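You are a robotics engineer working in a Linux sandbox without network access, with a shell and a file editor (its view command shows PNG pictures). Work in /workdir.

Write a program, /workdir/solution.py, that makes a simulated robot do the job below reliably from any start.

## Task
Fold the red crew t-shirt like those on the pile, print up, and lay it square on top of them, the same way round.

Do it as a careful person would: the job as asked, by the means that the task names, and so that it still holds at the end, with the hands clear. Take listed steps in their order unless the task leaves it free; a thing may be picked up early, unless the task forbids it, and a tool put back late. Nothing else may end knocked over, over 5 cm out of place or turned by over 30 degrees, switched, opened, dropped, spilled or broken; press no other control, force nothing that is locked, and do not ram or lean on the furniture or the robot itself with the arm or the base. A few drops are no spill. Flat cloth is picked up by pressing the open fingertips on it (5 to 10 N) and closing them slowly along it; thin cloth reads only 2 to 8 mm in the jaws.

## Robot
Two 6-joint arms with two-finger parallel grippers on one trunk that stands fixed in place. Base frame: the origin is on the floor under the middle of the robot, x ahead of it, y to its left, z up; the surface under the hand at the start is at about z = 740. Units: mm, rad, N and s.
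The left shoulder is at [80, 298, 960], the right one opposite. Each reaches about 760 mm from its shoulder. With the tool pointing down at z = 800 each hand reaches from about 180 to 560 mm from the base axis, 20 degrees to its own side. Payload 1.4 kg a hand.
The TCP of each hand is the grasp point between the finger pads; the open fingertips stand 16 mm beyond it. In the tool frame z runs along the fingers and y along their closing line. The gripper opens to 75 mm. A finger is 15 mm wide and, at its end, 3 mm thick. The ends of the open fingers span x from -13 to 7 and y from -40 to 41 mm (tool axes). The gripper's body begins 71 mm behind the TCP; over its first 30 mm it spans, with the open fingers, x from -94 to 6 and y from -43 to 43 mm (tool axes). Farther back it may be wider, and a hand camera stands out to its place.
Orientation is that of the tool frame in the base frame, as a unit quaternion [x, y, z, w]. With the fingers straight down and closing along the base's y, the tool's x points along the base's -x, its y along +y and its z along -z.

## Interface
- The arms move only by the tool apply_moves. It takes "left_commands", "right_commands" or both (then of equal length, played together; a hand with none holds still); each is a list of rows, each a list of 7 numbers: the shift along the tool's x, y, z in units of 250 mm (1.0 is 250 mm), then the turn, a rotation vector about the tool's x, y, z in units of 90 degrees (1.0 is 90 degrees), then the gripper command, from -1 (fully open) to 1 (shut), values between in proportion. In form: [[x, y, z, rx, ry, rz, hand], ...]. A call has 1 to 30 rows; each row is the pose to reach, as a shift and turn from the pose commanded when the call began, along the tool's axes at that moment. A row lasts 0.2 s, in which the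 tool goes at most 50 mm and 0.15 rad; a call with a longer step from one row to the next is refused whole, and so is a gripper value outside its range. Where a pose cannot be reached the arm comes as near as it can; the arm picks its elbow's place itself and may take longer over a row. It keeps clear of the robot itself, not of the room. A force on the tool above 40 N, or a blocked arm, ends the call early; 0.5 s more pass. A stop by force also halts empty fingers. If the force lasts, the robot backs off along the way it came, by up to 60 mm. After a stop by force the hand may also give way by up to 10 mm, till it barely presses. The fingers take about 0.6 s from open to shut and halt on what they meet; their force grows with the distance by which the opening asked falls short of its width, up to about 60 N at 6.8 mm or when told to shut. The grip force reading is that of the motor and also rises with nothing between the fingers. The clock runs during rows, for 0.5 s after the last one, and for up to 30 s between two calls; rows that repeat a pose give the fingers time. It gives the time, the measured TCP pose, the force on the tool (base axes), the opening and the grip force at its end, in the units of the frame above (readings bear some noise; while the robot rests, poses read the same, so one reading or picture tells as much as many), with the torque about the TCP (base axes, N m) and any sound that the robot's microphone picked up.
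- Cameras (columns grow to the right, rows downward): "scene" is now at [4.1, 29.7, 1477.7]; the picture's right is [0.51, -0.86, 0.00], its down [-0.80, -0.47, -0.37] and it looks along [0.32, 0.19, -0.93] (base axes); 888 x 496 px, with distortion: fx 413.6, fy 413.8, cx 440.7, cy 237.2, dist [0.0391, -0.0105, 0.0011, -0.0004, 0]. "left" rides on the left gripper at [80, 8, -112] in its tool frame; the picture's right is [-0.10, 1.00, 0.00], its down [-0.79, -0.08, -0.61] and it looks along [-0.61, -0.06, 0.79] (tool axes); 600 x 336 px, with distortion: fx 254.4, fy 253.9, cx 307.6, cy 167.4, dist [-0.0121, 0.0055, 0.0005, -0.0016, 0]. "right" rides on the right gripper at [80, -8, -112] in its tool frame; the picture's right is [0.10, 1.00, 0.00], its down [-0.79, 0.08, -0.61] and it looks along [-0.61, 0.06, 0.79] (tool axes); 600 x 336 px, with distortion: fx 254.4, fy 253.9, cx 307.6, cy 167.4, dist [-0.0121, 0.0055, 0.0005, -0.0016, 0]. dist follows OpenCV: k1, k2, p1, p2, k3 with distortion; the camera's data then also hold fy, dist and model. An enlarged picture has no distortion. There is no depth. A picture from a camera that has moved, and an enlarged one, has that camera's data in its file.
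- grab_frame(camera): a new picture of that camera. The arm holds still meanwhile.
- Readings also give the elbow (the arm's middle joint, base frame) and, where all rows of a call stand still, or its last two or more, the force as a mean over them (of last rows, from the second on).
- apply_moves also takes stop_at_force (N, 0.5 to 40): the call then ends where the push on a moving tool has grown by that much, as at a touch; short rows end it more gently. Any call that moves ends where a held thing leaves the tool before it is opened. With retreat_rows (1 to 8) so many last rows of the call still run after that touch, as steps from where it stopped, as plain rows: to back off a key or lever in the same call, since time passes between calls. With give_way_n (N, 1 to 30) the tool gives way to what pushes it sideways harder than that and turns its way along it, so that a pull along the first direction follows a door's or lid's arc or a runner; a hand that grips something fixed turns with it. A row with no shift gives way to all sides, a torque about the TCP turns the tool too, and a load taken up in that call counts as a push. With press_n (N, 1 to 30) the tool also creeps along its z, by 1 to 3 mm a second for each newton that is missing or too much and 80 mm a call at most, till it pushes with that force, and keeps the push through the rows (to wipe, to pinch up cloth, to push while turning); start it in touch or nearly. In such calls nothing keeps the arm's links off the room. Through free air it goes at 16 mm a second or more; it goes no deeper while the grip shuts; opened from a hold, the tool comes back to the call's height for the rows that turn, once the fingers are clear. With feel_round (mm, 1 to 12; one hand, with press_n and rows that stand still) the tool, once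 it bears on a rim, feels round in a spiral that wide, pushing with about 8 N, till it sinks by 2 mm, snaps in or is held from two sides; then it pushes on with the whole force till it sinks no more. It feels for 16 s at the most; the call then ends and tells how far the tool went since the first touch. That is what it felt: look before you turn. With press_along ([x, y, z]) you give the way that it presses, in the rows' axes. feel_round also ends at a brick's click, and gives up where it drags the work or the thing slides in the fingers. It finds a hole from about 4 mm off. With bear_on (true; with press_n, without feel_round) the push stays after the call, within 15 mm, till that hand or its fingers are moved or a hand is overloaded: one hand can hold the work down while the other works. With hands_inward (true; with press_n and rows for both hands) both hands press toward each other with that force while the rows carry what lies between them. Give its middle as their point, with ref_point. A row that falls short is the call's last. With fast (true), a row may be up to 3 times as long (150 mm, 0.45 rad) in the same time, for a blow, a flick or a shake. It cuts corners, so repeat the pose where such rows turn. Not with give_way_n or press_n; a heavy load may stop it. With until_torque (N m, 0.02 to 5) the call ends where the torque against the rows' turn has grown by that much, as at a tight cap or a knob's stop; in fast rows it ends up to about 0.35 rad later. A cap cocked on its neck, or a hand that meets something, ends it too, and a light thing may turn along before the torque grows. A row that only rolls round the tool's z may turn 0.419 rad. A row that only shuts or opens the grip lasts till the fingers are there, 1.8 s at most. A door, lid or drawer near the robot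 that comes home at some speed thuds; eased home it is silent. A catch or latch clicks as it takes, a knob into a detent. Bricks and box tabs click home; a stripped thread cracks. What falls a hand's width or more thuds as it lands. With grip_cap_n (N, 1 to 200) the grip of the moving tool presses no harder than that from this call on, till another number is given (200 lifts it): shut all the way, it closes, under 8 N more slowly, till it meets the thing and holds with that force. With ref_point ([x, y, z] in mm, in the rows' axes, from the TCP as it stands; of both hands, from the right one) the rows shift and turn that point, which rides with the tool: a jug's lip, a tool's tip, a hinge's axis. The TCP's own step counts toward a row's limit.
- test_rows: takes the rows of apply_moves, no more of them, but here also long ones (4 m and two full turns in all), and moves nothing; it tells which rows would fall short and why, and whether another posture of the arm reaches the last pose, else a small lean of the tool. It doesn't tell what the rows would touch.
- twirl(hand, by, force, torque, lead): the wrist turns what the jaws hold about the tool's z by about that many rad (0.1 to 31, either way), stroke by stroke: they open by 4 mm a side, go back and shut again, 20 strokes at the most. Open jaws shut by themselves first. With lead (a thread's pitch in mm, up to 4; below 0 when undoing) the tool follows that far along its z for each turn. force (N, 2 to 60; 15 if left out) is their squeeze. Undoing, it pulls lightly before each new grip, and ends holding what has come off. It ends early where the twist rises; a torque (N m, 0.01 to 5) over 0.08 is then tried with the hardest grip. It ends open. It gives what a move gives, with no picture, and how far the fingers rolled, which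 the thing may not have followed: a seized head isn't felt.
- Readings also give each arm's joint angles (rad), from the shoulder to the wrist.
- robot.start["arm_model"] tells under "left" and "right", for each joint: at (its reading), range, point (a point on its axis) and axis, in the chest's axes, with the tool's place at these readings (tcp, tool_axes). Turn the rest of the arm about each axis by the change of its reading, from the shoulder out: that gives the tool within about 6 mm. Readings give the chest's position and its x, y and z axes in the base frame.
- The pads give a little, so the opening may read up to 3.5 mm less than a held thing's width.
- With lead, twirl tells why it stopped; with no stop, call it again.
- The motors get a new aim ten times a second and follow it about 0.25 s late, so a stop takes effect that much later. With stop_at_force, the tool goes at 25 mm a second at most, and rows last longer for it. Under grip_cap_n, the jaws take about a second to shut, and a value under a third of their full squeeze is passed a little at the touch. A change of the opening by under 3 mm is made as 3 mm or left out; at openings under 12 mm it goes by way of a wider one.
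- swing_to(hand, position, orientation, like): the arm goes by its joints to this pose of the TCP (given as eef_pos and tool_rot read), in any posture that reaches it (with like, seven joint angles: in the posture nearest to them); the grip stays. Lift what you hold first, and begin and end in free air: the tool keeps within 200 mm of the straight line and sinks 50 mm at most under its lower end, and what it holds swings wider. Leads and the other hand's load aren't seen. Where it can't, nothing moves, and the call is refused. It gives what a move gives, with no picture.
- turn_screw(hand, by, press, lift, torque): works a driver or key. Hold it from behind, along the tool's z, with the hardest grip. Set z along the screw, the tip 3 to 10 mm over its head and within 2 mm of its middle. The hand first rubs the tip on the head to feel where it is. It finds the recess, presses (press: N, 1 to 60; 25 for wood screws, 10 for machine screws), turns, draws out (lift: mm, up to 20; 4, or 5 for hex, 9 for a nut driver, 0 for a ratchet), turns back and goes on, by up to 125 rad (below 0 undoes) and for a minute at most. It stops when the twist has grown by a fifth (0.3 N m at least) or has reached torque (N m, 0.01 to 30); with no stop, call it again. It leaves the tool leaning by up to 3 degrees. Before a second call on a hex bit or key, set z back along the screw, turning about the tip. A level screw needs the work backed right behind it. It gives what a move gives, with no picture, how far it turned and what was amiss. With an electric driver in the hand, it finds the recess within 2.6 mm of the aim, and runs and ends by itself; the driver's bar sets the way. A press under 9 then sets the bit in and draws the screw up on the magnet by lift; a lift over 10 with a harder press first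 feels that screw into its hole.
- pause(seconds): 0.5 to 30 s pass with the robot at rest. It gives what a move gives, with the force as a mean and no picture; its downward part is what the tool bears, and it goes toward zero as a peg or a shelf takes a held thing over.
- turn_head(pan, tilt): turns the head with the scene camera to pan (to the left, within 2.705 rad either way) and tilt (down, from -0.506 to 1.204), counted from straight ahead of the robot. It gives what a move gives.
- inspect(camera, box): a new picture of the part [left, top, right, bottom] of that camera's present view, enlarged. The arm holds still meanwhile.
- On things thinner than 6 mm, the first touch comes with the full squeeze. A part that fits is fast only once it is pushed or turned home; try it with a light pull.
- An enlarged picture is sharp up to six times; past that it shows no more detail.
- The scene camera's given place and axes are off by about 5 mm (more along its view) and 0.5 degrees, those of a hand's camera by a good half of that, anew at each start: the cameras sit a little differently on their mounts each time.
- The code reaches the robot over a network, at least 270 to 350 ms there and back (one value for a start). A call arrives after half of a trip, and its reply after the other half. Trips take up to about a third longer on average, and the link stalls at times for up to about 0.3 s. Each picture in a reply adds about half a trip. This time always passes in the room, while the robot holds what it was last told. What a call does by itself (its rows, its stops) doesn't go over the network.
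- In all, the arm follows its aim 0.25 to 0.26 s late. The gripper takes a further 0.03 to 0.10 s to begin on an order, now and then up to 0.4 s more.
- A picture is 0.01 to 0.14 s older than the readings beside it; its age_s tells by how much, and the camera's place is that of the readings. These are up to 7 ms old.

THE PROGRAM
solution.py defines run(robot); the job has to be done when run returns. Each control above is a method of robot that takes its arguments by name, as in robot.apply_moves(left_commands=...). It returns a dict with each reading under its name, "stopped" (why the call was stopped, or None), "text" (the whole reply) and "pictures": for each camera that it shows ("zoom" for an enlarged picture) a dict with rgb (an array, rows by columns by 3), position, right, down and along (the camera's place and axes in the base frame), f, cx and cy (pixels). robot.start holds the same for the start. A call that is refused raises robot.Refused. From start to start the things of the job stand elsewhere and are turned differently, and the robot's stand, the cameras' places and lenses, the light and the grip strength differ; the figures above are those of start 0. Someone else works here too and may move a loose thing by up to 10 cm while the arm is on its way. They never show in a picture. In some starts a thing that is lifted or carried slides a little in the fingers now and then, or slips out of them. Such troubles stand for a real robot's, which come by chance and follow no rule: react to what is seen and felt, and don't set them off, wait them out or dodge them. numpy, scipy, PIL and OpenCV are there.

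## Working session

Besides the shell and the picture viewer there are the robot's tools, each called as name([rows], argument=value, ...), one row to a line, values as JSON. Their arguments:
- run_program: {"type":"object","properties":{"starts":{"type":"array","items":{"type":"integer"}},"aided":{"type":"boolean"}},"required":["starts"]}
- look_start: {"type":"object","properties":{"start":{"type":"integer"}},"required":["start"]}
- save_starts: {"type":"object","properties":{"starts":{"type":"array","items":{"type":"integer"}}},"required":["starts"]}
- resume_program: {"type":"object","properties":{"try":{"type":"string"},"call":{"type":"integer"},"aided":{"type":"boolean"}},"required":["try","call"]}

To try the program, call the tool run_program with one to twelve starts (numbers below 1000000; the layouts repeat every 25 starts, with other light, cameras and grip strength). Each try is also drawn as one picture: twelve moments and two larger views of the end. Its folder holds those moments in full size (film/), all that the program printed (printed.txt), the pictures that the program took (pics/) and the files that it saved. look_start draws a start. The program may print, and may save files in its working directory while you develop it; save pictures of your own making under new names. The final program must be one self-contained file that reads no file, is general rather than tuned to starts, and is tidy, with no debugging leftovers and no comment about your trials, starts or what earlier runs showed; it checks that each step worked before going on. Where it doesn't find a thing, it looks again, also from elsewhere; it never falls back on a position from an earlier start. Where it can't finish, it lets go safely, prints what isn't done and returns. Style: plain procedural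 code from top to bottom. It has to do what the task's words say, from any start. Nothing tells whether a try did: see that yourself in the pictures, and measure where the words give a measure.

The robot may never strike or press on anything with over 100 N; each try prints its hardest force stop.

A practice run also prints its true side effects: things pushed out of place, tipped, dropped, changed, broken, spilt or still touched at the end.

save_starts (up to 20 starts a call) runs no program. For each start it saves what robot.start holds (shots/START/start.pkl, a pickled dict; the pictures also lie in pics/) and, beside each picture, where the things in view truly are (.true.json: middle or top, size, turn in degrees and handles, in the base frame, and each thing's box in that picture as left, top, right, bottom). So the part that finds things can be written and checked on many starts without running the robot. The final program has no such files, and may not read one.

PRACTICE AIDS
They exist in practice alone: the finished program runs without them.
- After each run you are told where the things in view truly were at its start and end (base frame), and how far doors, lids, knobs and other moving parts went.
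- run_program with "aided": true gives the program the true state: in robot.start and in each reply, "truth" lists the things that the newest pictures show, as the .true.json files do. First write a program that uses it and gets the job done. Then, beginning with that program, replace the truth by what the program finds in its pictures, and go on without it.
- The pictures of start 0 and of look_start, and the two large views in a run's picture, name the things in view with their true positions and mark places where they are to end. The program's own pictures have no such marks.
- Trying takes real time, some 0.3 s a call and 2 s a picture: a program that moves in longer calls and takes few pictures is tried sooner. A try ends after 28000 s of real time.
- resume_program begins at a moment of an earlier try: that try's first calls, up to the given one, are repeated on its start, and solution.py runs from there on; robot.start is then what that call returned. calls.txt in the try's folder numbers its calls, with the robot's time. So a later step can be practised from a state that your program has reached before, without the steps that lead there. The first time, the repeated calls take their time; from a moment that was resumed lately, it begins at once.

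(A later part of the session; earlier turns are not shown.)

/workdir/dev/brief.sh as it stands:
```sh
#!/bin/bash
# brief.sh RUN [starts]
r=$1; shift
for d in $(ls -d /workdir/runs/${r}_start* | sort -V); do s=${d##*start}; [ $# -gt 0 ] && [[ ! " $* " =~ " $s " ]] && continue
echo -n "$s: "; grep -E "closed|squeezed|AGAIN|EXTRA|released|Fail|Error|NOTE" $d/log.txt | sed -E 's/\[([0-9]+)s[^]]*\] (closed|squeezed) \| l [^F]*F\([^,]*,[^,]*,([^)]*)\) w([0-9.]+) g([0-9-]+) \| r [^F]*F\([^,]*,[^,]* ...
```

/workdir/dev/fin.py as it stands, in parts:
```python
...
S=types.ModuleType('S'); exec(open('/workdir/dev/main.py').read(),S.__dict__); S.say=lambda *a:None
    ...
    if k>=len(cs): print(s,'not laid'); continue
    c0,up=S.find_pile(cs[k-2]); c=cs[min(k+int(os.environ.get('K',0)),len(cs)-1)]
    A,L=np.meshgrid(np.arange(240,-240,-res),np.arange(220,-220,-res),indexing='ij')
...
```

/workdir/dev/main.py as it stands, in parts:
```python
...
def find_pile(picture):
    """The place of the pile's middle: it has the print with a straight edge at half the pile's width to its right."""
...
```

```bash
cd /workdir && bash dev/brief.sh 020 | cut -c1-220 | head -230
```

```text
3: NOTE b 68 NOTE spread True @19 3.8(8N,g15) 8.7(6N,g30) | NOTE halve NOTE flaw left [1. 0. 2.] [-3.4  0.7 -1.1] 1 NOTE flaw right [2. 0. 1.] [-1.2  0.4 -0.5] 0 @56 2.8(8N,g50) 2.2(8N,g50) | NOTE slid [-18.  -1.] -5 NOT
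5: NOTE b 60 NOTE spread True @16 4.0(6N,g56) 7.8(7N,g42) | NOTE halve NOTE flaw left [ 1.  1. -2.] [-0.9  0.3 -3.5] 1 NOTE flaw right [ 1. -4. -2.] [ 2.   1.  -0.1] 2 @51 3.2(8N,g46) 3.2(7N,g56) | NOTE slid [-11.  13.] 
14: NOTE b 68 NOTE spread True @18 4.0(9N,g48) 3.9(7N,g52) | NOTE halve NOTE flaw left [1. 3. 1.] [-0.6  1.4  1.1] 2 NOTE flaw right [ 7. -5. -9.] [3.7 2.6 0.6] 2 @52 2.9(10N,g43) 3.4(8N,g45) | NOTE slid [-12.  16.] -3 N
16: NOTE b 60 NOTE spread True @18 2.9(8N,g54) 5.0(8N,g46) | NOTE halve NOTE flaw left [2. 3. 1.] [-3.2  0.5 -1.6] 1 NOTE flaw right [ 8. -6. -1.] [1.3 1.  4.6] 3 @52 2.9(9N,g54) 3.2(8N,g54) | NOTE slid [-5. 17.] 0 NOTE 
18: NOTE b 60 NOTE spread True @17 3.4(5N,g60) 6.8(8N,g46) | NOTE halve NOTE flaw left [-1. -1. -2.] [2.  0.8 0.9] 0 NOTE flaw right [ 4. -0.  0.] [-0.6 -0.5  1.5] 1 @56 3.0(8N,g50) 1.5(10N,g60) | NOTE slid [ 13. -41.] -
19: NOTE b 68 NOTE spread True @16 3.4(7N,g59) 7.0(8N,g44) | NOTE halve NOTE flaw left [ 1. -3. -1.] [0.4 1.7 3.2] 1 NOTE flaw right [ 2. -1.  0.] [-0.6  0.  -0.1] 1 @52 2.6(8N,g59) 2.9(10N,g59) | NOTE slid [-17.   5.] -
26: NOTE b 68 NOTE spread True @17 4.1(6N,g57) 6.6(9N,g47) | NOTE halve NOTE flaw left [ 8.  1. -5.] [ 1.4  0.2 -2.1] 1 NOTE flaw right [0. 2. 1.] [-1.8  0.1 -1.6] 1 @56 3.5(8N,g49) 2.9(6N,g58) | NOTE slid [ 11. -13.] 1 
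27: NOTE b 60 NOTE spread True @18 3.1(9N,g59) 5.9(6N,g49) | NOTE halve NOTE flaw left [4. 2. 4.] [-0.9  0.5 -3.1] 5 NOTE flaw right [ 1. -2. -0.] [2.4 0.1 2.9] 1 @52 2.1(9N,g50) 3.8(10N,g51) | NOTE slid [-6. 10.] 1 NOTE
34: NOTE b 68 NOTE spread True @17 4.4(8N,g51) 8.5(8N,g39) | NOTE halve NOTE flaw left [ 1. -0. -3.] [1.  0.5 2.4] 2 NOTE flaw right [ 6. -1. -2.] [-0.2  1.  -0.1] 1 @53 3.0(9N,g51) 3.0(9N,g51) | NOTE slid [3. 4.] 3 NOTE
37: NOTE b 60 NOTE spread True @20 4.4(7N,g18) 7.6(6N,g36) | NOTE halve NOTE flaw left [ 2. -0. -3.] [ 2.4  1.2 -0.8] 1 NOTE flaw right [-2.  0.  5.] [-1.7 -0.2  1.3] 0 @61 4.1(8N,g13) 3.2(7N,g50) | NOTE slid [ 7. -1.] 3
40: NOTE b 60 NOTE spread True @17 2.9(3N,g58) 8.8(8N,g41) | NOTE halve NOTE flaw left [-0. -1. -2.] [1.8 0.6 1. ] 1 NOTE flaw right [ 2. -1.  1.] [-0.5  1.2 -1.2] 0 @56 3.1(8N,g58) 2.5(6N,g59) | NOTE slid [-10.   9.] -1
42: NOTE b 68 NOTE spread True @16 3.0(8N,g59) 8.8(7N,g40) | NOTE halve NOTE flaw left [3. 4. 6.] [-2.6 -0.5 -0.3] 2 NOTE flaw right [ 2. -1.  1.] [-1.1  0.9 -2.7] 3 @55 3.2(10N,g45) 3.0(8N,g59) | NOTE slid [12. -8.] -1 
```

```bash
cd /workdir && sed -i 's/    c0,up=S.find_pile(cs\[k-2\]); c=/    c0,up=S.find_pile(cs[k-2]) or S.find_pile(cs[k-3]) or S.find_pile(cs[k-1]); c=/' dev/fin.py && for s in 3 5 14 16 18 19 27 34 37 40 42; do grep -h TARGET runs/020_start$s/log.txt | tail -1; done; python3 - <<'E'
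import re
s=open('/workdir/dev/fin.py').read()
s=s.replace("    c0,up=S.find_pile(cs[k-2]) or S.find_pile(cs[k-3]) or S.find_pile(cs[k-1]); c=","    c0,up=next(p for p in (S.find_pile(cs[k-j]) for j in (2,3,1,4,5)) if p); c=")
open('/workdir/dev/fin.py','w').write(s)
E
python3 dev/fin.py 020 3,5,14,16,18,19,27,34,37,40,42
```

```text
TARGET 496.6 -285.4 -42.89653512158068
TARGET 500.9 -270.5 -39.61045563366712
TARGET 464.6 -217.8 -29.103325105966892
TARGET 504.6 -266.7 -37.79159604099862
TARGET 512.6 -331.2 -39.021480802140886
TARGET 497.4 -278.7 -41.2851282164021
TARGET 471.3 -224.2 -24.838164205606876
TARGET 527.7 -250.1 -27.37453836785956
TARGET 522.3 -274.9 -35.96867172537102
TARGET 488.9 -265.1 -36.00902319676177
TARGET 550.8 -279.2 -38.672122318902126
```

```bash
cd /workdir && bash dev/brief.sh 020 18 26 34 37 40 27
```

```text
18: NOTE b 60 NOTE spread True @17 3.4(5N,g60) 6.8(8N,g46) | NOTE halve NOTE flaw left [-1. -1. -2.] [2.  0.8 0.9] 0 NOTE flaw right [ 4. -0.  0.] [-0.6 -0.5  1.5] 1 @56 3.0(8N,g50) 1.5(10N,g60) | NOTE slid [ 13. -41.] -1 NOTE flaw left [11.  1. -6.] [ 3.9 -0.7  0.4] 4 NOTE flaw right [ 9. -2. -9.] [-2.  -0.8  2.1] 4 @112 3.0(7N,g61) 4.9(8N,g47) | NOTE check [ 4. -4.] 2 [ 207. -199.  152. -201.]    EXTRA stopped in row 20 (right hand): the force on the tool passed its limit at 40 N (the readings are from after the stop); the commanded pose is  NOTE slid [-1. 21.] -10 NOTE slid [  5. -19.] 6 
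26: NOTE b 68 NOTE spread True @17 4.1(6N,g57) 6.6(9N,g47) | NOTE halve NOTE flaw left [ 8.  1. -5.] [ 1.4  0.2 -2.1] 1 NOTE flaw right [0. 2. 1.] [-1.8  0.1 -1.6] 1 @56 3.5(8N,g49) 2.9(6N,g58) | NOTE slid [ 11. -13.] 1 NOTE flaw left [11. -4. -2.] [ 4.  -0.9 -2.5] 3 NOTE flaw right [-0.  6. -6.] [-1.8  2.  -2.4] 2    EXTRA None {'left hand out of reach, approached as far as the arm can': "row 4 (row 4: the arm would meet the robot's body; short by 3.0 mm and 0.0    EXTRA None {'left hand out of reach, approached as far as the arm can': "row 1 (row 1: the arm would meet the robot's body; short by 14.0 mm and 0. @112 0.8(1N,g0) 3.4(8N,g57) @120 0.8(-1N,g0) 4.9(16N,g58) | NOTE check [-25.  -3.] 0 [ 265. -199.  138. -150.] NOTE slid [ 0. 17.] 0 NOTE slid [ 2. 22.] 4 
27: NOTE b 60 NOTE spread True @18 3.1(9N,g59) 5.9(6N,g49) | NOTE halve NOTE flaw left [4. 2. 4.] [-0.9  0.5 -3.1] 5 NOTE flaw right [ 1. -2. -0.] [2.4 0.1 2.9] 1 @52 2.1(9N,g50) 3.8(10N,g51) | NOTE slid [-6. 10.] 1 NOTE flaw left [4. 2. 2.] [-1.   0.4 -2.3] 2 NOTE flaw right [ 1.  6. -9.] [1.1 0.6 2.4] 2 @108 3.8(9N,g59) 6.3(10N,g51)    EXTRA None {'left hand out of reach, approached as far as the arm can': "row 10 (row 10: the arm would meet the robot's body; short by 0.0 mm and 0 | NOTE check [-2. -8.] 1 [ 183. -200.  140. -155.] NOTE slid [  5. -15.] -2 NOTE slid [ 15. -13.] -9 
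34: NOTE b 68 NOTE spread True @17 4.4(8N,g51) 8.5(8N,g39) | NOTE halve NOTE flaw left [ 1. -0. -3.] [1.  0.5 2.4] 2 NOTE flaw right [ 6. -1. -2.] [-0.2  1.  -0.1] 1 @53 3.0(9N,g51) 3.0(9N,g51) | NOTE slid [3. 4.] 3 NOTE flaw left [11. -0. -6.] [ 1.7 -1.1  3.5] 4 NOTE flaw right [ 6.  0. -6.] [-0.4  1.6  0.2] 1    EXTRA None {'left hand out of reach, approached as far as the arm can': "row 2 (row 2: the arm would meet the robot's body; short by 3.0 mm and 0.0 @106 4.1(9N,g51) 6.3(9N,g48) | NOTE check [ -2. -14.] 1 [ 188. -197.  134. -161.] NOTE slid [-2.  7.] -4 NOTE slid [0. 0.] -1 
37: NOTE b 60 NOTE spread True @20 4.4(7N,g18) 7.6(6N,g36) | NOTE halve NOTE flaw left [ 2. -0. -3.] [ 2.4  1.2 -0.8] 1 NOTE flaw right [-2.  0.  5.] [-1.7 -0.2  1.3] 0 @61 4.1(8N,g13) 3.2(7N,g50) | NOTE slid [ 7. -1.] 3 NOTE flaw left [10.  3. -5.] [ 3.   1.5 -1.4] 3 NOTE flaw right [-2.  1. -5.] [-1.9 -0.2  1. ] 1    EXTRA None {'left hand out of reach, approached as far as the arm can': "row 7 (row 7: the arm would meet the robot's body; short by 5.0 mm and 0.0    EXTRA None {'left hand out of reach, approached as far as the arm can': "row 1 (row 1: the arm would meet the robot's body; short by 17.0 mm and 0. @117 3.5(4N,g13) 6.2(14N,g18) | NOTE check [11. -6.] 11 [ 183. -189.  117. -160.] NOTE slid [-9. 13.] -2 NOTE slid [-2.  9.] -1 
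40: NOTE b 60 NOTE spread True @17 2.9(3N,g58) 8.8(8N,g41) | NOTE halve NOTE flaw left [-0. -1. -2.] [1.8 0.6 1. ] 1 NOTE flaw right [ 2. -1.  1.] [-0.5  1.2 -1.2] 0 @56 3.1(8N,g58) 2.5(6N,g59) | NOTE slid [-10.   9.] -1 NOTE flaw left [10. -2. -6.] [ 3.2 -0.1 -0.3] 2 NOTE flaw right [ 6.  4. -7.] [ 0.4  1.4 -1.1] 2    EXTRA None {'left hand out of reach, approached as far as the arm can': "row 5 (row 5: the arm would meet the robot's body; short by 6.0 mm and 0.0    EXTRA None {'left hand out of reach, approached as far as the arm can': "row 1 (row 1: the arm would meet the robot's body; short by 15.0 mm and 0. @109 2.3(1N,g58) 5.9(6N,g54) | NOTE check [-6. -7.] 1 [ 176. -201.  138. -158.] NOTE slid [  2. -10.] -3 NOTE slid [19. -6.] -5 
```

View /tmp/a.png

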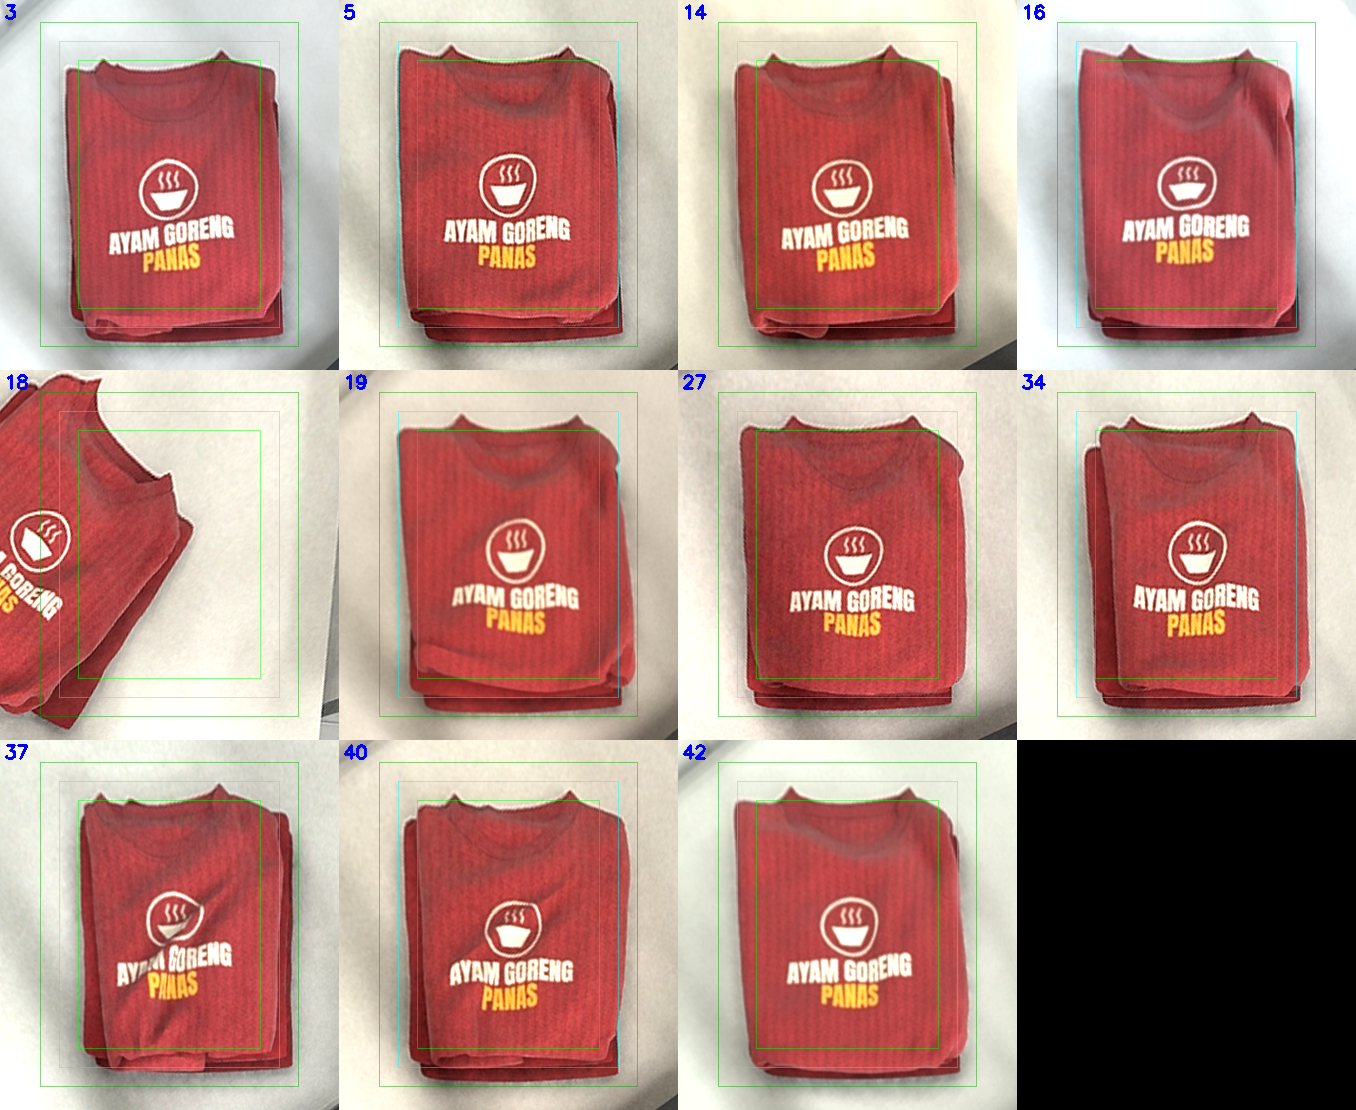

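```bash
cd /workdir && cat runs/020_start18/log.txt | cut -c1-330; ls runs/020_start18 runs/020_start18/pics; cat dev/nth.py dev/tops.py
```

```text
NOTE b 60
camera [ 162.05  411.5   890.    165.58 -413.    890.  ] [-0.41  0.04 -0.11  0.18  0.45 -0.56] 0.37039416879081816
   truth {centre: [436, 8, 757], corners: [[307, -230, 749], [640, -109, 754], [564, 186, 746], [242, 227, 746]], top_z: 803, own_corners: [[201, 133, 742], [317, -226, 742], [556, -170, 766], [456, 190, 753]], neck: [612, 26, 742]}
pile (([ 507.04, -505.81]), 5.020862668812908) 12.781014208678604
rumple [559.    29.81] 5 creases 13936.0 shoulders 71.0 neck 94.0 seams 187.0
lengths [286.0, 304.0, 310.0] unevenness 4.8
NOTE spread True
pinch left [290. 229.] 5 5 0
pinch right [ 361. -222.] 5 5 9
[10s/15] hover | l (292,223,819) e(5,-5,4) F(2,-1,0) w74.9 g0 | r (359,-222,820) e(1,3,5) F(-3,1,1) w74.9 g0
   truth {centre: [436, 8, 757], corners: [[307, -230, 749], [640, -109, 754], [564, 186, 746], [242, 227, 746]], top_z: 803, own_corners: [[201, 133, 742], [317, -226, 742], [556, -170, 766], [456, 190, 753]], neck: [612, 26, 742]}
   truth {centre: [509, -495, 749], yaw: -87}
   truth {centre: [506, -504, 769], yaw: -85}
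disturbed 0.0
[13s/63] touched | l (286,226,758) e(5,-5,5) F(0,-0,4) w74.9 g0 | r (358,-224,761) e(6,4,11) F(0,1,5) w74.9 g0
[17s/187] closed | l (285,216,757) e(8,-16,9) F(1,-3,5) w3.4 g60 | r (354,-217,761) e(7,13,16) F(0,1,8) w6.8 g46
[18s/233] raised | l (290,218,774) e(3,-10,0) F(0,-2,-0) w3.4 g60 | r (355,-217,775) e(-4,7,1) F(-1,0,-2) w6.8 g45
[23s/383] hanging | l (685,270,1199) e(1,-6,-9) F(8,-1,4) w3.4 g60 | r (682,-154,1202) e(-2,4,-5) F(-3,0,-2) w6.5 g44
   truth {centre: [706, 49, 1055], corners: [[724, -215, 933], [770, 305, 919], [688, 274, 1154], [646, -154, 1199]], top_z: 1232, own_corners: [[674, 225, 953], [676, -166, 1171], [668, -164, 939], [713, 269, 926]], neck: [696, 44, 820]}
[29s/563] down | l (253,271,772) e(5,-4,2) F(-1,-0,-0) w3.4 g60 | r (252,-150,775) e(3,2,5) F(0,-0,-0) w6.5 g44
[40s/731] released | l (118,556,997) e(0,0,0) F(-0,-4,-2) w30.4 g0 | r (120,-558,1002) e(0,0,0) F(-1,2,-1) w30.4 g0
   truth {centre: [399, 55, 748], corners: [[573, -219, 750], [603, 324, 751], [215, 282, 772], [203, -179, 748]], top_z: 787, own_corners: [[297, 226, 741], [215, -182, 742], [523, -152, 741], [548, 267, 741]], neck: [677, 47, 742]}
pile (([ 506.99, -505.97]), 4.901375071315369) 12.91253200510847
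rumple [505.89  54.06] -3 creases 224.0 shoulders 168.0 neck 195.0 seams 234.0
lengths [305.0, 304.0, 300.0] unevenness 0.27
NOTE halve
pinch left [342. 279.] 87 87 0
pinch right [ 320. -151.] 87 87 0
[47s/743] hover | l (347,276,820) e(5,0,5) F(2,-0,3) w44.5 g0 | r (322,-153,821) e(2,1,6) F(0,-0,1) w44.5 g0
   truth {centre: [399, 55, 748], corners: [[573, -219, 750], [603, 324, 751], [215, 282, 772], [203, -179, 748]], top_z: 787, own_corners: [[297, 226, 741], [215, -182, 742], [523, -152, 741], [548, 267, 741]], neck: [677, 47, 742]}
   truth {centre: [509, -495, 749], yaw: -87}
   truth {centre: [506, -504, 769], yaw: -85}
disturbed 0.0
NOTE flaw left [-1. -1. -2.] [2.  0.8 0.9] 0
NOTE flaw right [ 4. -0.  0.] [-0.6 -0.5  1.5] 1
pinch left [342. 279.] 87 87 0
pinch right [ 320. -151.] 87 87 0
[51s/752] hover | l (348,278,816) e(2,0,1) F(1,0,-0) w44.5 g0 | r (319,-155,820) e(3,0,4) F(2,1,-0) w44.5 g0
[53s/779] touched | l (346,278,759) e(8,-1,8) F(1,-1,5) w44.5 g0 | r (315,-157,758) e(6,2,7) F(2,1,2) w44.5 g0
[56s/867] closed | l (348,276,758) e(15,-3,13) F(-1,-0,8) w3.0 g50 | r (311,-159,757) e(10,5,15) F(-0,0,10) w1.5 g60
[58s/905] raised | l (346,276,775) e(-0,-2,1) F(-2,0,-1) w3.0 g48 | r (315,-156,777) e(-1,-0,2) F(-0,-0,-1) w1.5 g60
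[62s/1016] hanging | l (733,386,1150) e(-1,-2,-8) F(-12,-2,-5) w3.0 g48 | r (663,-54,1140) e(-6,2,-5) F(-6,-2,-4) w1.5 g60
   truth {centre: [722, 178, 982], corners: [[696, -92, 891], [834, 434, 916], [737, 422, 938], [674, -79, 937]], top_z: 1157, own_corners: [[723, 375, 826], [630, 20, 850], [671, -35, 897], [766, 420, 921]], neck: [763, 180, 799]}
[68s/1141] down | l (310,469,776) e(4,2,6) F(0,-2,2) w2.7 g47 | r (237,24,776) e(5,5,6) F(0,-0,1) w1.5 g60
[76s/1186] released | l (111,573,1003) e(0,0,0) F(-1,-4,-3) w29.6 g0 | r (117,-553,996) e(0,0,0) F(-1,4,-3) w29.6 g0
   truth {centre: [425, 231, 749], corners: [[482, -57, 749], [603, 410, 745], [309, 486, 754], [231, 31, 752]], top_z: 775, own_corners: [[587, 404, 742], [491, 40, 742], [478, 4, 742], [495, 465, 741]], neck: [621, 211, 744]}
pile (([ 507.08, -506.02]), 4.874611992562837) 12.91253200510847
rumple [448.11 226.03] -7 creases 844.0 shoulders 159.0 neck 184.0 seams 225.0
lengths [192.0, 185.0, 177.0] unevenness 0.68
   truth {centre: [425, 231, 749], corners: [[482, -57, 749], [603, 410, 745], [309, 486, 754], [231, 31, 752]], top_z: 775, own_corners: [[587, 404, 742], [491, 40, 742], [478, 4, 742], [495, 465, 741]], neck: [621, 211, 744]}
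   truth {centre: [425, 231, 749], corners: [[482, -57, 749], [603, 410, 745], [309, 486, 754], [231, 31, 752]], top_z: 775, own_corners: [[587, 404, 742], [491, 40, 742], [478, 4, 742], [495, 465, 741]], neck: [621, 211, 744]}
   truth {centre: [506, -504, 769], yaw: -85}
   truth {centre: [509, -495, 749], yaw: -87}
disturbed 0.0
   truth {centre: [425, 231, 749], corners: [[482, -57, 749], [603, 410, 745], [309, 486, 754], [231, 31, 752]], top_z: 775, own_corners: [[587, 404, 742], [491, 40, 742], [478, 4, 742], [495, 465, 741]], neck: [621, 211, 744]}
NOTE slid [ 13. -41.] -1
   truth {centre: [425, 231, 749], corners: [[482, -57, 749], [603, 410, 745], [309, 486, 754], [231, 31, 752]], top_z: 775, own_corners: [[587, 404, 742], [491, 40, 742], [478, 4, 742], [495, 465, 741]], neck: [621, 211, 744]}
pile None 45.0
rumple [448.13 226.1 ] -7 creases 720.0 shoulders 158.0 neck 186.0 seams 224.0
lengths [193.0, 185.0, 176.0] unevenness 0.73
TARGET 512.6 -331.2 -39.021480802140886
pinch left [264. 112.] -42 -42 6
pinch right [517.  82.] 17 17 28
[102s/1231] hover | l (270,105,818) e(7,-5,2) F(2,-1,-0) w49.8 g0 | r (503,78,819) e(-1,1,4) F(-7,-7,-1) w60.0 g0
   truth {centre: [425, 231, 749], corners: [[482, -57, 749], [603, 410, 745], [309, 486, 754], [231, 31, 752]], top_z: 775, own_corners: [[587, 404, 742], [491, 40, 742], [478, 4, 742], [495, 465, 741]], neck: [621, 211, 744]}
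   truth {centre: [522, -326, 769], yaw: -129}
disturbed 0.0
NOTE flaw left [11.  1. -6.] [ 3.9 -0.7  0.4] 4
NOTE flaw right [ 9. -2. -9.] [-2.  -0.8  2.1] 4
pinch left [264. 112.] -42 -42 6
pinch right [517.  82.] 17 17 28
[106s/1241] hover | l (255,94,817) e(5,-3,0) F(2,-2,-1) w49.8 g0 | r (501,76,819) e(2,2,8) F(6,5,1) w60.0 g0
[108s/1277] touched | l (254,95,762) e(11,-8,10) F(1,-2,8) w49.8 g0 | r (498,74,758) e(14,10,33) F(-4,-4,7) w60.0 g0
[112s/1371] closed | l (256,97,762) e(15,-8,11) F(0,1,7) w3.0 g61 | r (499,80,757) e(20,21,43) F(-7,-6,8) w4.9 g47
[113s/1425] raised | l (259,95,777) e(9,-3,1) F(2,-1,-2) w3.0 g60 | r (496,78,770) e(-3,4,-1) F(7,8,-2) w4.9 g47
[123s/1709] hanging | l (275,-312,1292) e(28,-0,-14) F(4,-6,2) w2.7 g60 | r (468,-481,1271) e(-6,12,-10) F(-1,3,3) w4.9 g46
   truth {centre: [412, -426, 1112], corners: [[531, -569, 1100], [546, -495, 965], [287, -315, 1240], [250, -350, 1255]], top_z: 1302, own_corners: [[512, -546, 951], [480, -489, 1220], [404, -461, 1099], [506, -418, 816]], neck: [515, -559, 1159]}
   truth {centre: [485, -326, 793], corners: [[600, -498, 781], [703, -338, 792], [436, -153, 794], [279, -316, 785]], top_z: 831, own_corners: [[630, -382, 784], [502, -436, 793], [544, -315, 790], [516, -391, 780]], neck: [644, -429, 781]}
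   truth {centre: [499, -368, 749], yaw: -117}
   truth {centre: [522, -326, 769], yaw: -129}
[133s/2048] down | l (283,-326,840) e(21,-7,18) F(-1,9,-1) w2.7 g60 | r (487,-463,805) e(6,16,-1) F(3,1,3) w4.9 g46
[150s/2342] released | l (102,574,997) e(0,0,0) F(2,1,0) w29.6 g0 | r (116,-546,1001) e(-0,-0,-0) F(-0,1,-0) w29.6 g0
[169s/2579] patted | l (102,574,997) e(0,0,-0) F(0,-0,-0) w29.6 g0 | r (111,-542,1000) e(0,0,0) F(-1,3,-3) w54.7 g0
   truth {centre: [486, -325, 792], corners: [[538, -503, 789], [704, -337, 792], [465, -144, 793], [281, -328, 783]], top_z: 822, own_corners: [[631, -381, 784], [507, -434, 797], [544, -315, 789], [516, -391, 780]], neck: [646, -428, 781]}
NOTE check [ 4. -4.] 2 [ 207. -199.  152. -201.]
   truth {centre: [486, -325, 792], corners: [[538, -503, 789], [704, -337, 792], [465, -144, 793], [281, -328, 783]], top_z: 822, own_corners: [[631, -381, 784], [507, -434, 797], [544, -315, 789], [516, -391, 780]], neck: [646, -428, 781]}
   truth {centre: [486, -325, 792], corners: [[538, -503, 789], [704, -337, 792], [465, -144, 793], [281, -328, 783]], top_z: 822, own_corners: [[631, -381, 784], [507, -434, 797], [544, -315, 789], [516, -391, 780]], neck: [646, -428, 781]}
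   truth {centre: [522, -326, 769], yaw: -129}
   truth {centre: [499, -368, 749], yaw: -117}
disturbed 0.0
   EXTRA stopped in row 20 (right hand): the force on the tool passed its limit at 40 N (the readings are from after the stop); the commanded pose is now the measured one {}
   truth {centre: [473, -385, 792], corners: [[578, -538, 788], [683, -328, 791], [396, -220, 793], [278, -452, 778]], top_z: 820, own_corners: [[628, -393, 784], [527, -481, 797], [525, -357, 789], [522, -438, 780]], neck: [657, -433, 781]}
NOTE slid [-1. 21.] -10
   truth {centre: [473, -385, 792], corners: [[578, -538, 788], [683, -328, 791], [396, -220, 793], [278, -452, 778]], top_z: 820, own_corners: [[628, -393, 784], [527, -481, 797], [525, -357, 789], [522, -438, 780]], neck: [657, -433, 781]}
   truth {centre: [473, -385, 792], corners: [[578, -538, 788], [683, -328, 791], [396, -220, 793], [278, -452, 778]], top_z: 820, own_corners: [[628, -393, 784], [527, -481, 797], [525, -357, 789], [522, -438, 780]], neck: [657, -433, 781]}
   truth {centre: [508, -373, 769], yaw: -111}
   truth {centre: [498, -398, 749], yaw: -108}
disturbed 0.0
   truth {centre: [493, -525, 792], corners: [[362, -682, 790], [697, -549, 781], [643, -367, 791], [341, -424, 793]], top_z: 819, own_corners: [[629, -450, 784], [589, -578, 797], [522, -473, 789], [563, -544, 780]], neck: [675, -470, 781]}
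NOTE slid [  5. -19.] 6
runs/020_start18:
cal.pkl
calls.txt
film
film.png
log.txt
pics
printed.txt
solution.py

runs/020_start18/pics:
000_left.json
000_left.png
000_right.json
000_right.png
000_scene.json
000_scene.png
003_scene.json
003_scene.png
004_zoom.json
004_zoom.png
008_zoom.json
008_zoom.png
015_scene.json
015_scene.png
023_zoom.json
023_zoom.png
027_zoom.json
027_zoom.png
028_left.json
028_left.png
029_right.json
029_right.png
038_scene.json
038_scene.png
045_zoom.json
045_zoom.png
046_zoom.json
046_zoom.png
049_zoom.json
049_zoom.png
056_zoom.json
056_zoom.png
057_zoom.json
057_zoom.png
061_zoom.json
061_zoom.png
062_left.json
062_left.png
063_right.json
063_right.png
073_scene.json
073_scene.png
077_scene.json
077_scene.png
092_zoom.json
092_zoom.png
093_zoom.json
093_zoom.png
095_zoom.json
095_zoom.png
100_zoom.json
100_zoom.png
101_zoom.json
101_zoom.png
104_zoom.json
104_zoom.png
110_zoom.json
110_zoom.png
import sys,glob,os,subprocess
# usage: nth.py run 'starts' 'indices' [kind]
run,starts,idx=sys.argv[1:4]; kind=sys.argv[4] if len(sys.argv)>4 else 'zoom'
out=[]
ss=starts.split(',') if starts!='*' else sorted((d.split('start')[1] for d in glob.glob(f'/workdir/runs/{run}_start*')),key=lambda s:int(s.split('_')[0]))
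for s in ss:
    fs=[f for f in sorted(glob.glob(f'/workdir/runs/{run}_start{s}/pics/*_{kind}.png')) if '/000_' not in f]
    for i in idx.split(','):
        out.append(fs[min(int(i),len(fs)-1)][len('/workdir/runs/'):-4])
subprocess.run(['python3','/workdir/dev/tops.py',*out])
import sys,glob,cv2,numpy as np,os
sys.path.insert(0,'/workdir/dev')
from tv import *
box=[float(v) for v in os.environ.get('B','130,830,-350,500').split(',')]; res=float(os.environ.get('R',1.4)); C=int(os.environ.get('C',3)); Z=float(os.environ.get('Z',744))
fs=[f for p in sys.argv[1:] for f in sorted(glob.glob(f'/workdir/runs/{p}.png'))]
ims=[]
for f in fs:
    c=load(f); im=top(c,Z,*box,res=res,grid=False); r=im[...,2].astype(float); m=r>1.5*im[...,1]+6
    g=170/np.percentile(r[m],80) if m.any() else 1
    im=top(c,Z,*box,res=res,gain=g); cv2.putText(im,f.split('/')[-3][4:]+' '+f.split('/')[-1][:3],(30,30),0,.55,(255,0,0),2); ims.append(im)
while len(ims)%C: ims.append(ims[0]*0)
cv2.imwrite(os.environ.get('O','/tmp/a.png'),np.vstack([np.hstack(ims[i:i+C]) for i in range(0,len(ims),C)]))
```

```bash
cd /workdir && cat runs/020_start18/printed.txt | cut -c1-400; sed -n 44,60p runs/020_start18/calls.txt | cut -c1-200; for r in 018 020; do for d in runs/${r}_start*; do echo -n "$d: "; grep -A3 -E "hover|patted" $d/log.txt | grep -E "yaw" | tail -2 | tr '\n' ' '; grep -E "truth.*yaw" $d/log.txt | tail -2 | tr '\n' ' '; echo; done; done
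```

```text
Not done: the shirt lies folded on the pile, but stands out beyond it
44 101.7 s apply_moves
45 102.0 s inspect
46 102.7 s grab_frame
47 104.0 s grab_frame
48 106.2 s apply_moves
49 108.5 s apply_moves
50 111.5 s apply_moves
51 113.2 s apply_moves
52 120.3 s apply_moves
53 122.9 s apply_moves
54 123.3 s grab_frame
55 128.5 s apply_moves
56 132.7 s apply_moves
57 133.0 s grab_frame
58 134.5 s apply_moves
59 136.4 s apply_moves
60 139.3 s apply_moves
runs/018_start10:    truth {centre: [472, -226, 769], yaw: -115}    truth {centre: [468, -224, 749], yaw: -114}    truth {centre: [460, -273, 769], yaw: -94}    truth {centre: [461, -281, 749], yaw: -94} 
runs/018_start13:    truth {centre: [502, -271, 769], yaw: -128}    truth {centre: [490, -272, 749], yaw: -127}    truth {centre: [448, -394, 769], yaw: -95}    truth {centre: [449, -405, 749], yaw: -97} 
runs/018_start14:    truth {centre: [468, -231, 769], yaw: -117}    truth {centre: [461, -229, 749], yaw: -117}    truth {centre: [448, -285, 769], yaw: -98}    truth {centre: [432, -343, 769], yaw: -84} 
runs/018_start16:    truth {centre: [499, -273, 749], yaw: -126}    truth {centre: [508, -274, 769], yaw: -127}    truth {centre: [485, -311, 749], yaw: -109}    truth {centre: [474, -411, 769], yaw: -83} 
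runs/018_start18:    truth {centre: [523, -292, 769], yaw: -129}    truth {centre: [516, -296, 749], yaw: -128}    truth {centre: [503, -383, 749], yaw: -101}    truth {centre: [504, -495, 769], yaw: -80} 
runs/018_start19:    truth {centre: [494, -277, 769], yaw: -128}    truth {centre: [482, -277, 749], yaw: -127}    truth {centre: [406, -507, 769], yaw: -85}    truth {centre: [405, -504, 749], yaw: -86} 
runs/018_start3:    truth {centre: [498, -290, 769], yaw: -132}    truth {centre: [485, -289, 749], yaw: -130}    truth {centre: [390, -470, 769], yaw: -89}    truth {centre: [402, -475, 749], yaw: -90} 
runs/018_start4:    truth {centre: [500, -252, 769], yaw: -121}    truth {centre: [492, -250, 749], yaw: -120}    truth {centre: [483, -292, 769], yaw: -103}    truth {centre: [481, -295, 749], yaw: -104} 
runs/018_start5:    truth {centre: [499, -282, 769], yaw: -131}    truth {centre: [486, -281, 749], yaw: -129}    truth {centre: [443, -453, 769], yaw: -83}    truth {centre: [441, -441, 749], yaw: -87} 
runs/018_start6:    truth {centre: [490, -270, 769], yaw: -130}    truth {centre: [475, -271, 749], yaw: -130}    truth {centre: [369, -437, 769], yaw: -103}    truth {centre: [366, -437, 749], yaw: -105} 
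runs/018_start7:    truth {centre: [508, -283, 769], yaw: -125}    truth {centre: [501, -288, 749], yaw: -126}    truth {centre: [470, -478, 769], yaw: -93}    truth {centre: [475, -489, 749], yaw: -96} 
runs/018_start8:    truth {centre: [515, -286, 769], yaw: -127}    truth {centre: [508, -292, 749], yaw: -128}    truth {centre: [466, -505, 769], yaw: -92}    truth {centre: [470, -512, 749], yaw: -96} 
runs/020_start14:    truth {centre: [465, -220, 769], yaw: -119}    truth {centre: [458, -219, 749], yaw: -118}    truth {centre: [432, -353, 769], yaw: -84}    truth {centre: [433, -346, 749], yaw: -87} 
runs/020_start16:    truth {centre: [506, -271, 769], yaw: -127}    truth {centre: [497, -270, 749], yaw: -126}    truth {centre: [484, -323, 769], yaw: -101}    truth {centre: [483, -330, 749], yaw: -101} 
runs/020_start18:    truth {centre: [506, -504, 769], yaw: -85}    truth {centre: [522, -326, 769], yaw: -129}    truth {centre: [508, -373, 769], yaw: -111}    truth {centre: [498, -398, 749], yaw: -108} 
runs/020_start19:    truth {centre: [497, -281, 769], yaw: -131}    truth {centre: [484, -281, 749], yaw: -130}    truth {centre: [369, -498, 769], yaw: -77}    truth {centre: [385, -498, 749], yaw: -81} 
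runs/020_start26:    truth {centre: [552, -298, 769], yaw: -131}    truth {centre: [544, -302, 749], yaw: -129}    truth {centre: [528, -368, 769], yaw: -104}    truth {centre: [530, -370, 749], yaw: -105} 
runs/020_start27:    truth {centre: [473, -226, 769], yaw: -115}    truth {centre: [468, -222, 749], yaw: -114}    truth {centre: [456, -280, 769], yaw: -91}    truth {centre: [457, -283, 749], yaw: -91} 
runs/020_start3:    truth {centre: [498, -289, 769], yaw: -133}    truth {centre: [484, -288, 749], yaw: -131}    truth {centre: [419, -472, 769], yaw: -80}    truth {centre: [418, -462, 749], yaw: -82} 
runs/020_start34:    truth {centre: [526, -251, 769], yaw: -117}    truth {centre: [524, -250, 749], yaw: -117}    truth {centre: [515, -290, 769], yaw: -103}    truth {centre: [518, -295, 749], yaw: -103} 
runs/020_start37:    truth {centre: [524, -279, 769], yaw: -126}    truth {centre: [519, -282, 749], yaw: -125}    truth {centre: [505, -337, 769], yaw: -109}    truth {centre: [506, -334, 749], yaw: -110} 
runs/020_start40:    truth {centre: [490, -268, 769], yaw: -126}    truth {centre: [480, -267, 749], yaw: -125}    truth {centre: [448, -398, 769], yaw: -86}    truth {centre: [448, -397, 749], yaw: -86} 
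runs/020_start42:    truth {centre: [552, -283, 769], yaw: -128}    truth {centre: [544, -288, 749], yaw: -128}    truth {centre: [535, -361, 769], yaw: -103}    truth {centre: [536, -365, 749], yaw: -104} 
runs/020_start5:    truth {centre: [501, -273, 769], yaw: -129}    truth {centre: [489, -273, 749], yaw: -127}    truth {centre: [414, -423, 769], yaw: -78}    truth {centre: [427, -422, 749], yaw: -80} 
```

```bash
cd /workdir && B=200,800,-760,-40 R=1.5 C=3 Z=770 python3 dev/tops.py 020_start18/pics/049_zoom 020_start18/pics/056_zoom 020_start18/pics/092_zoom 020_start18/pics/095_zoom 020_start18/pics/100_zoom 020_start18/pics/110_zoom
```

```text
(no output)
```

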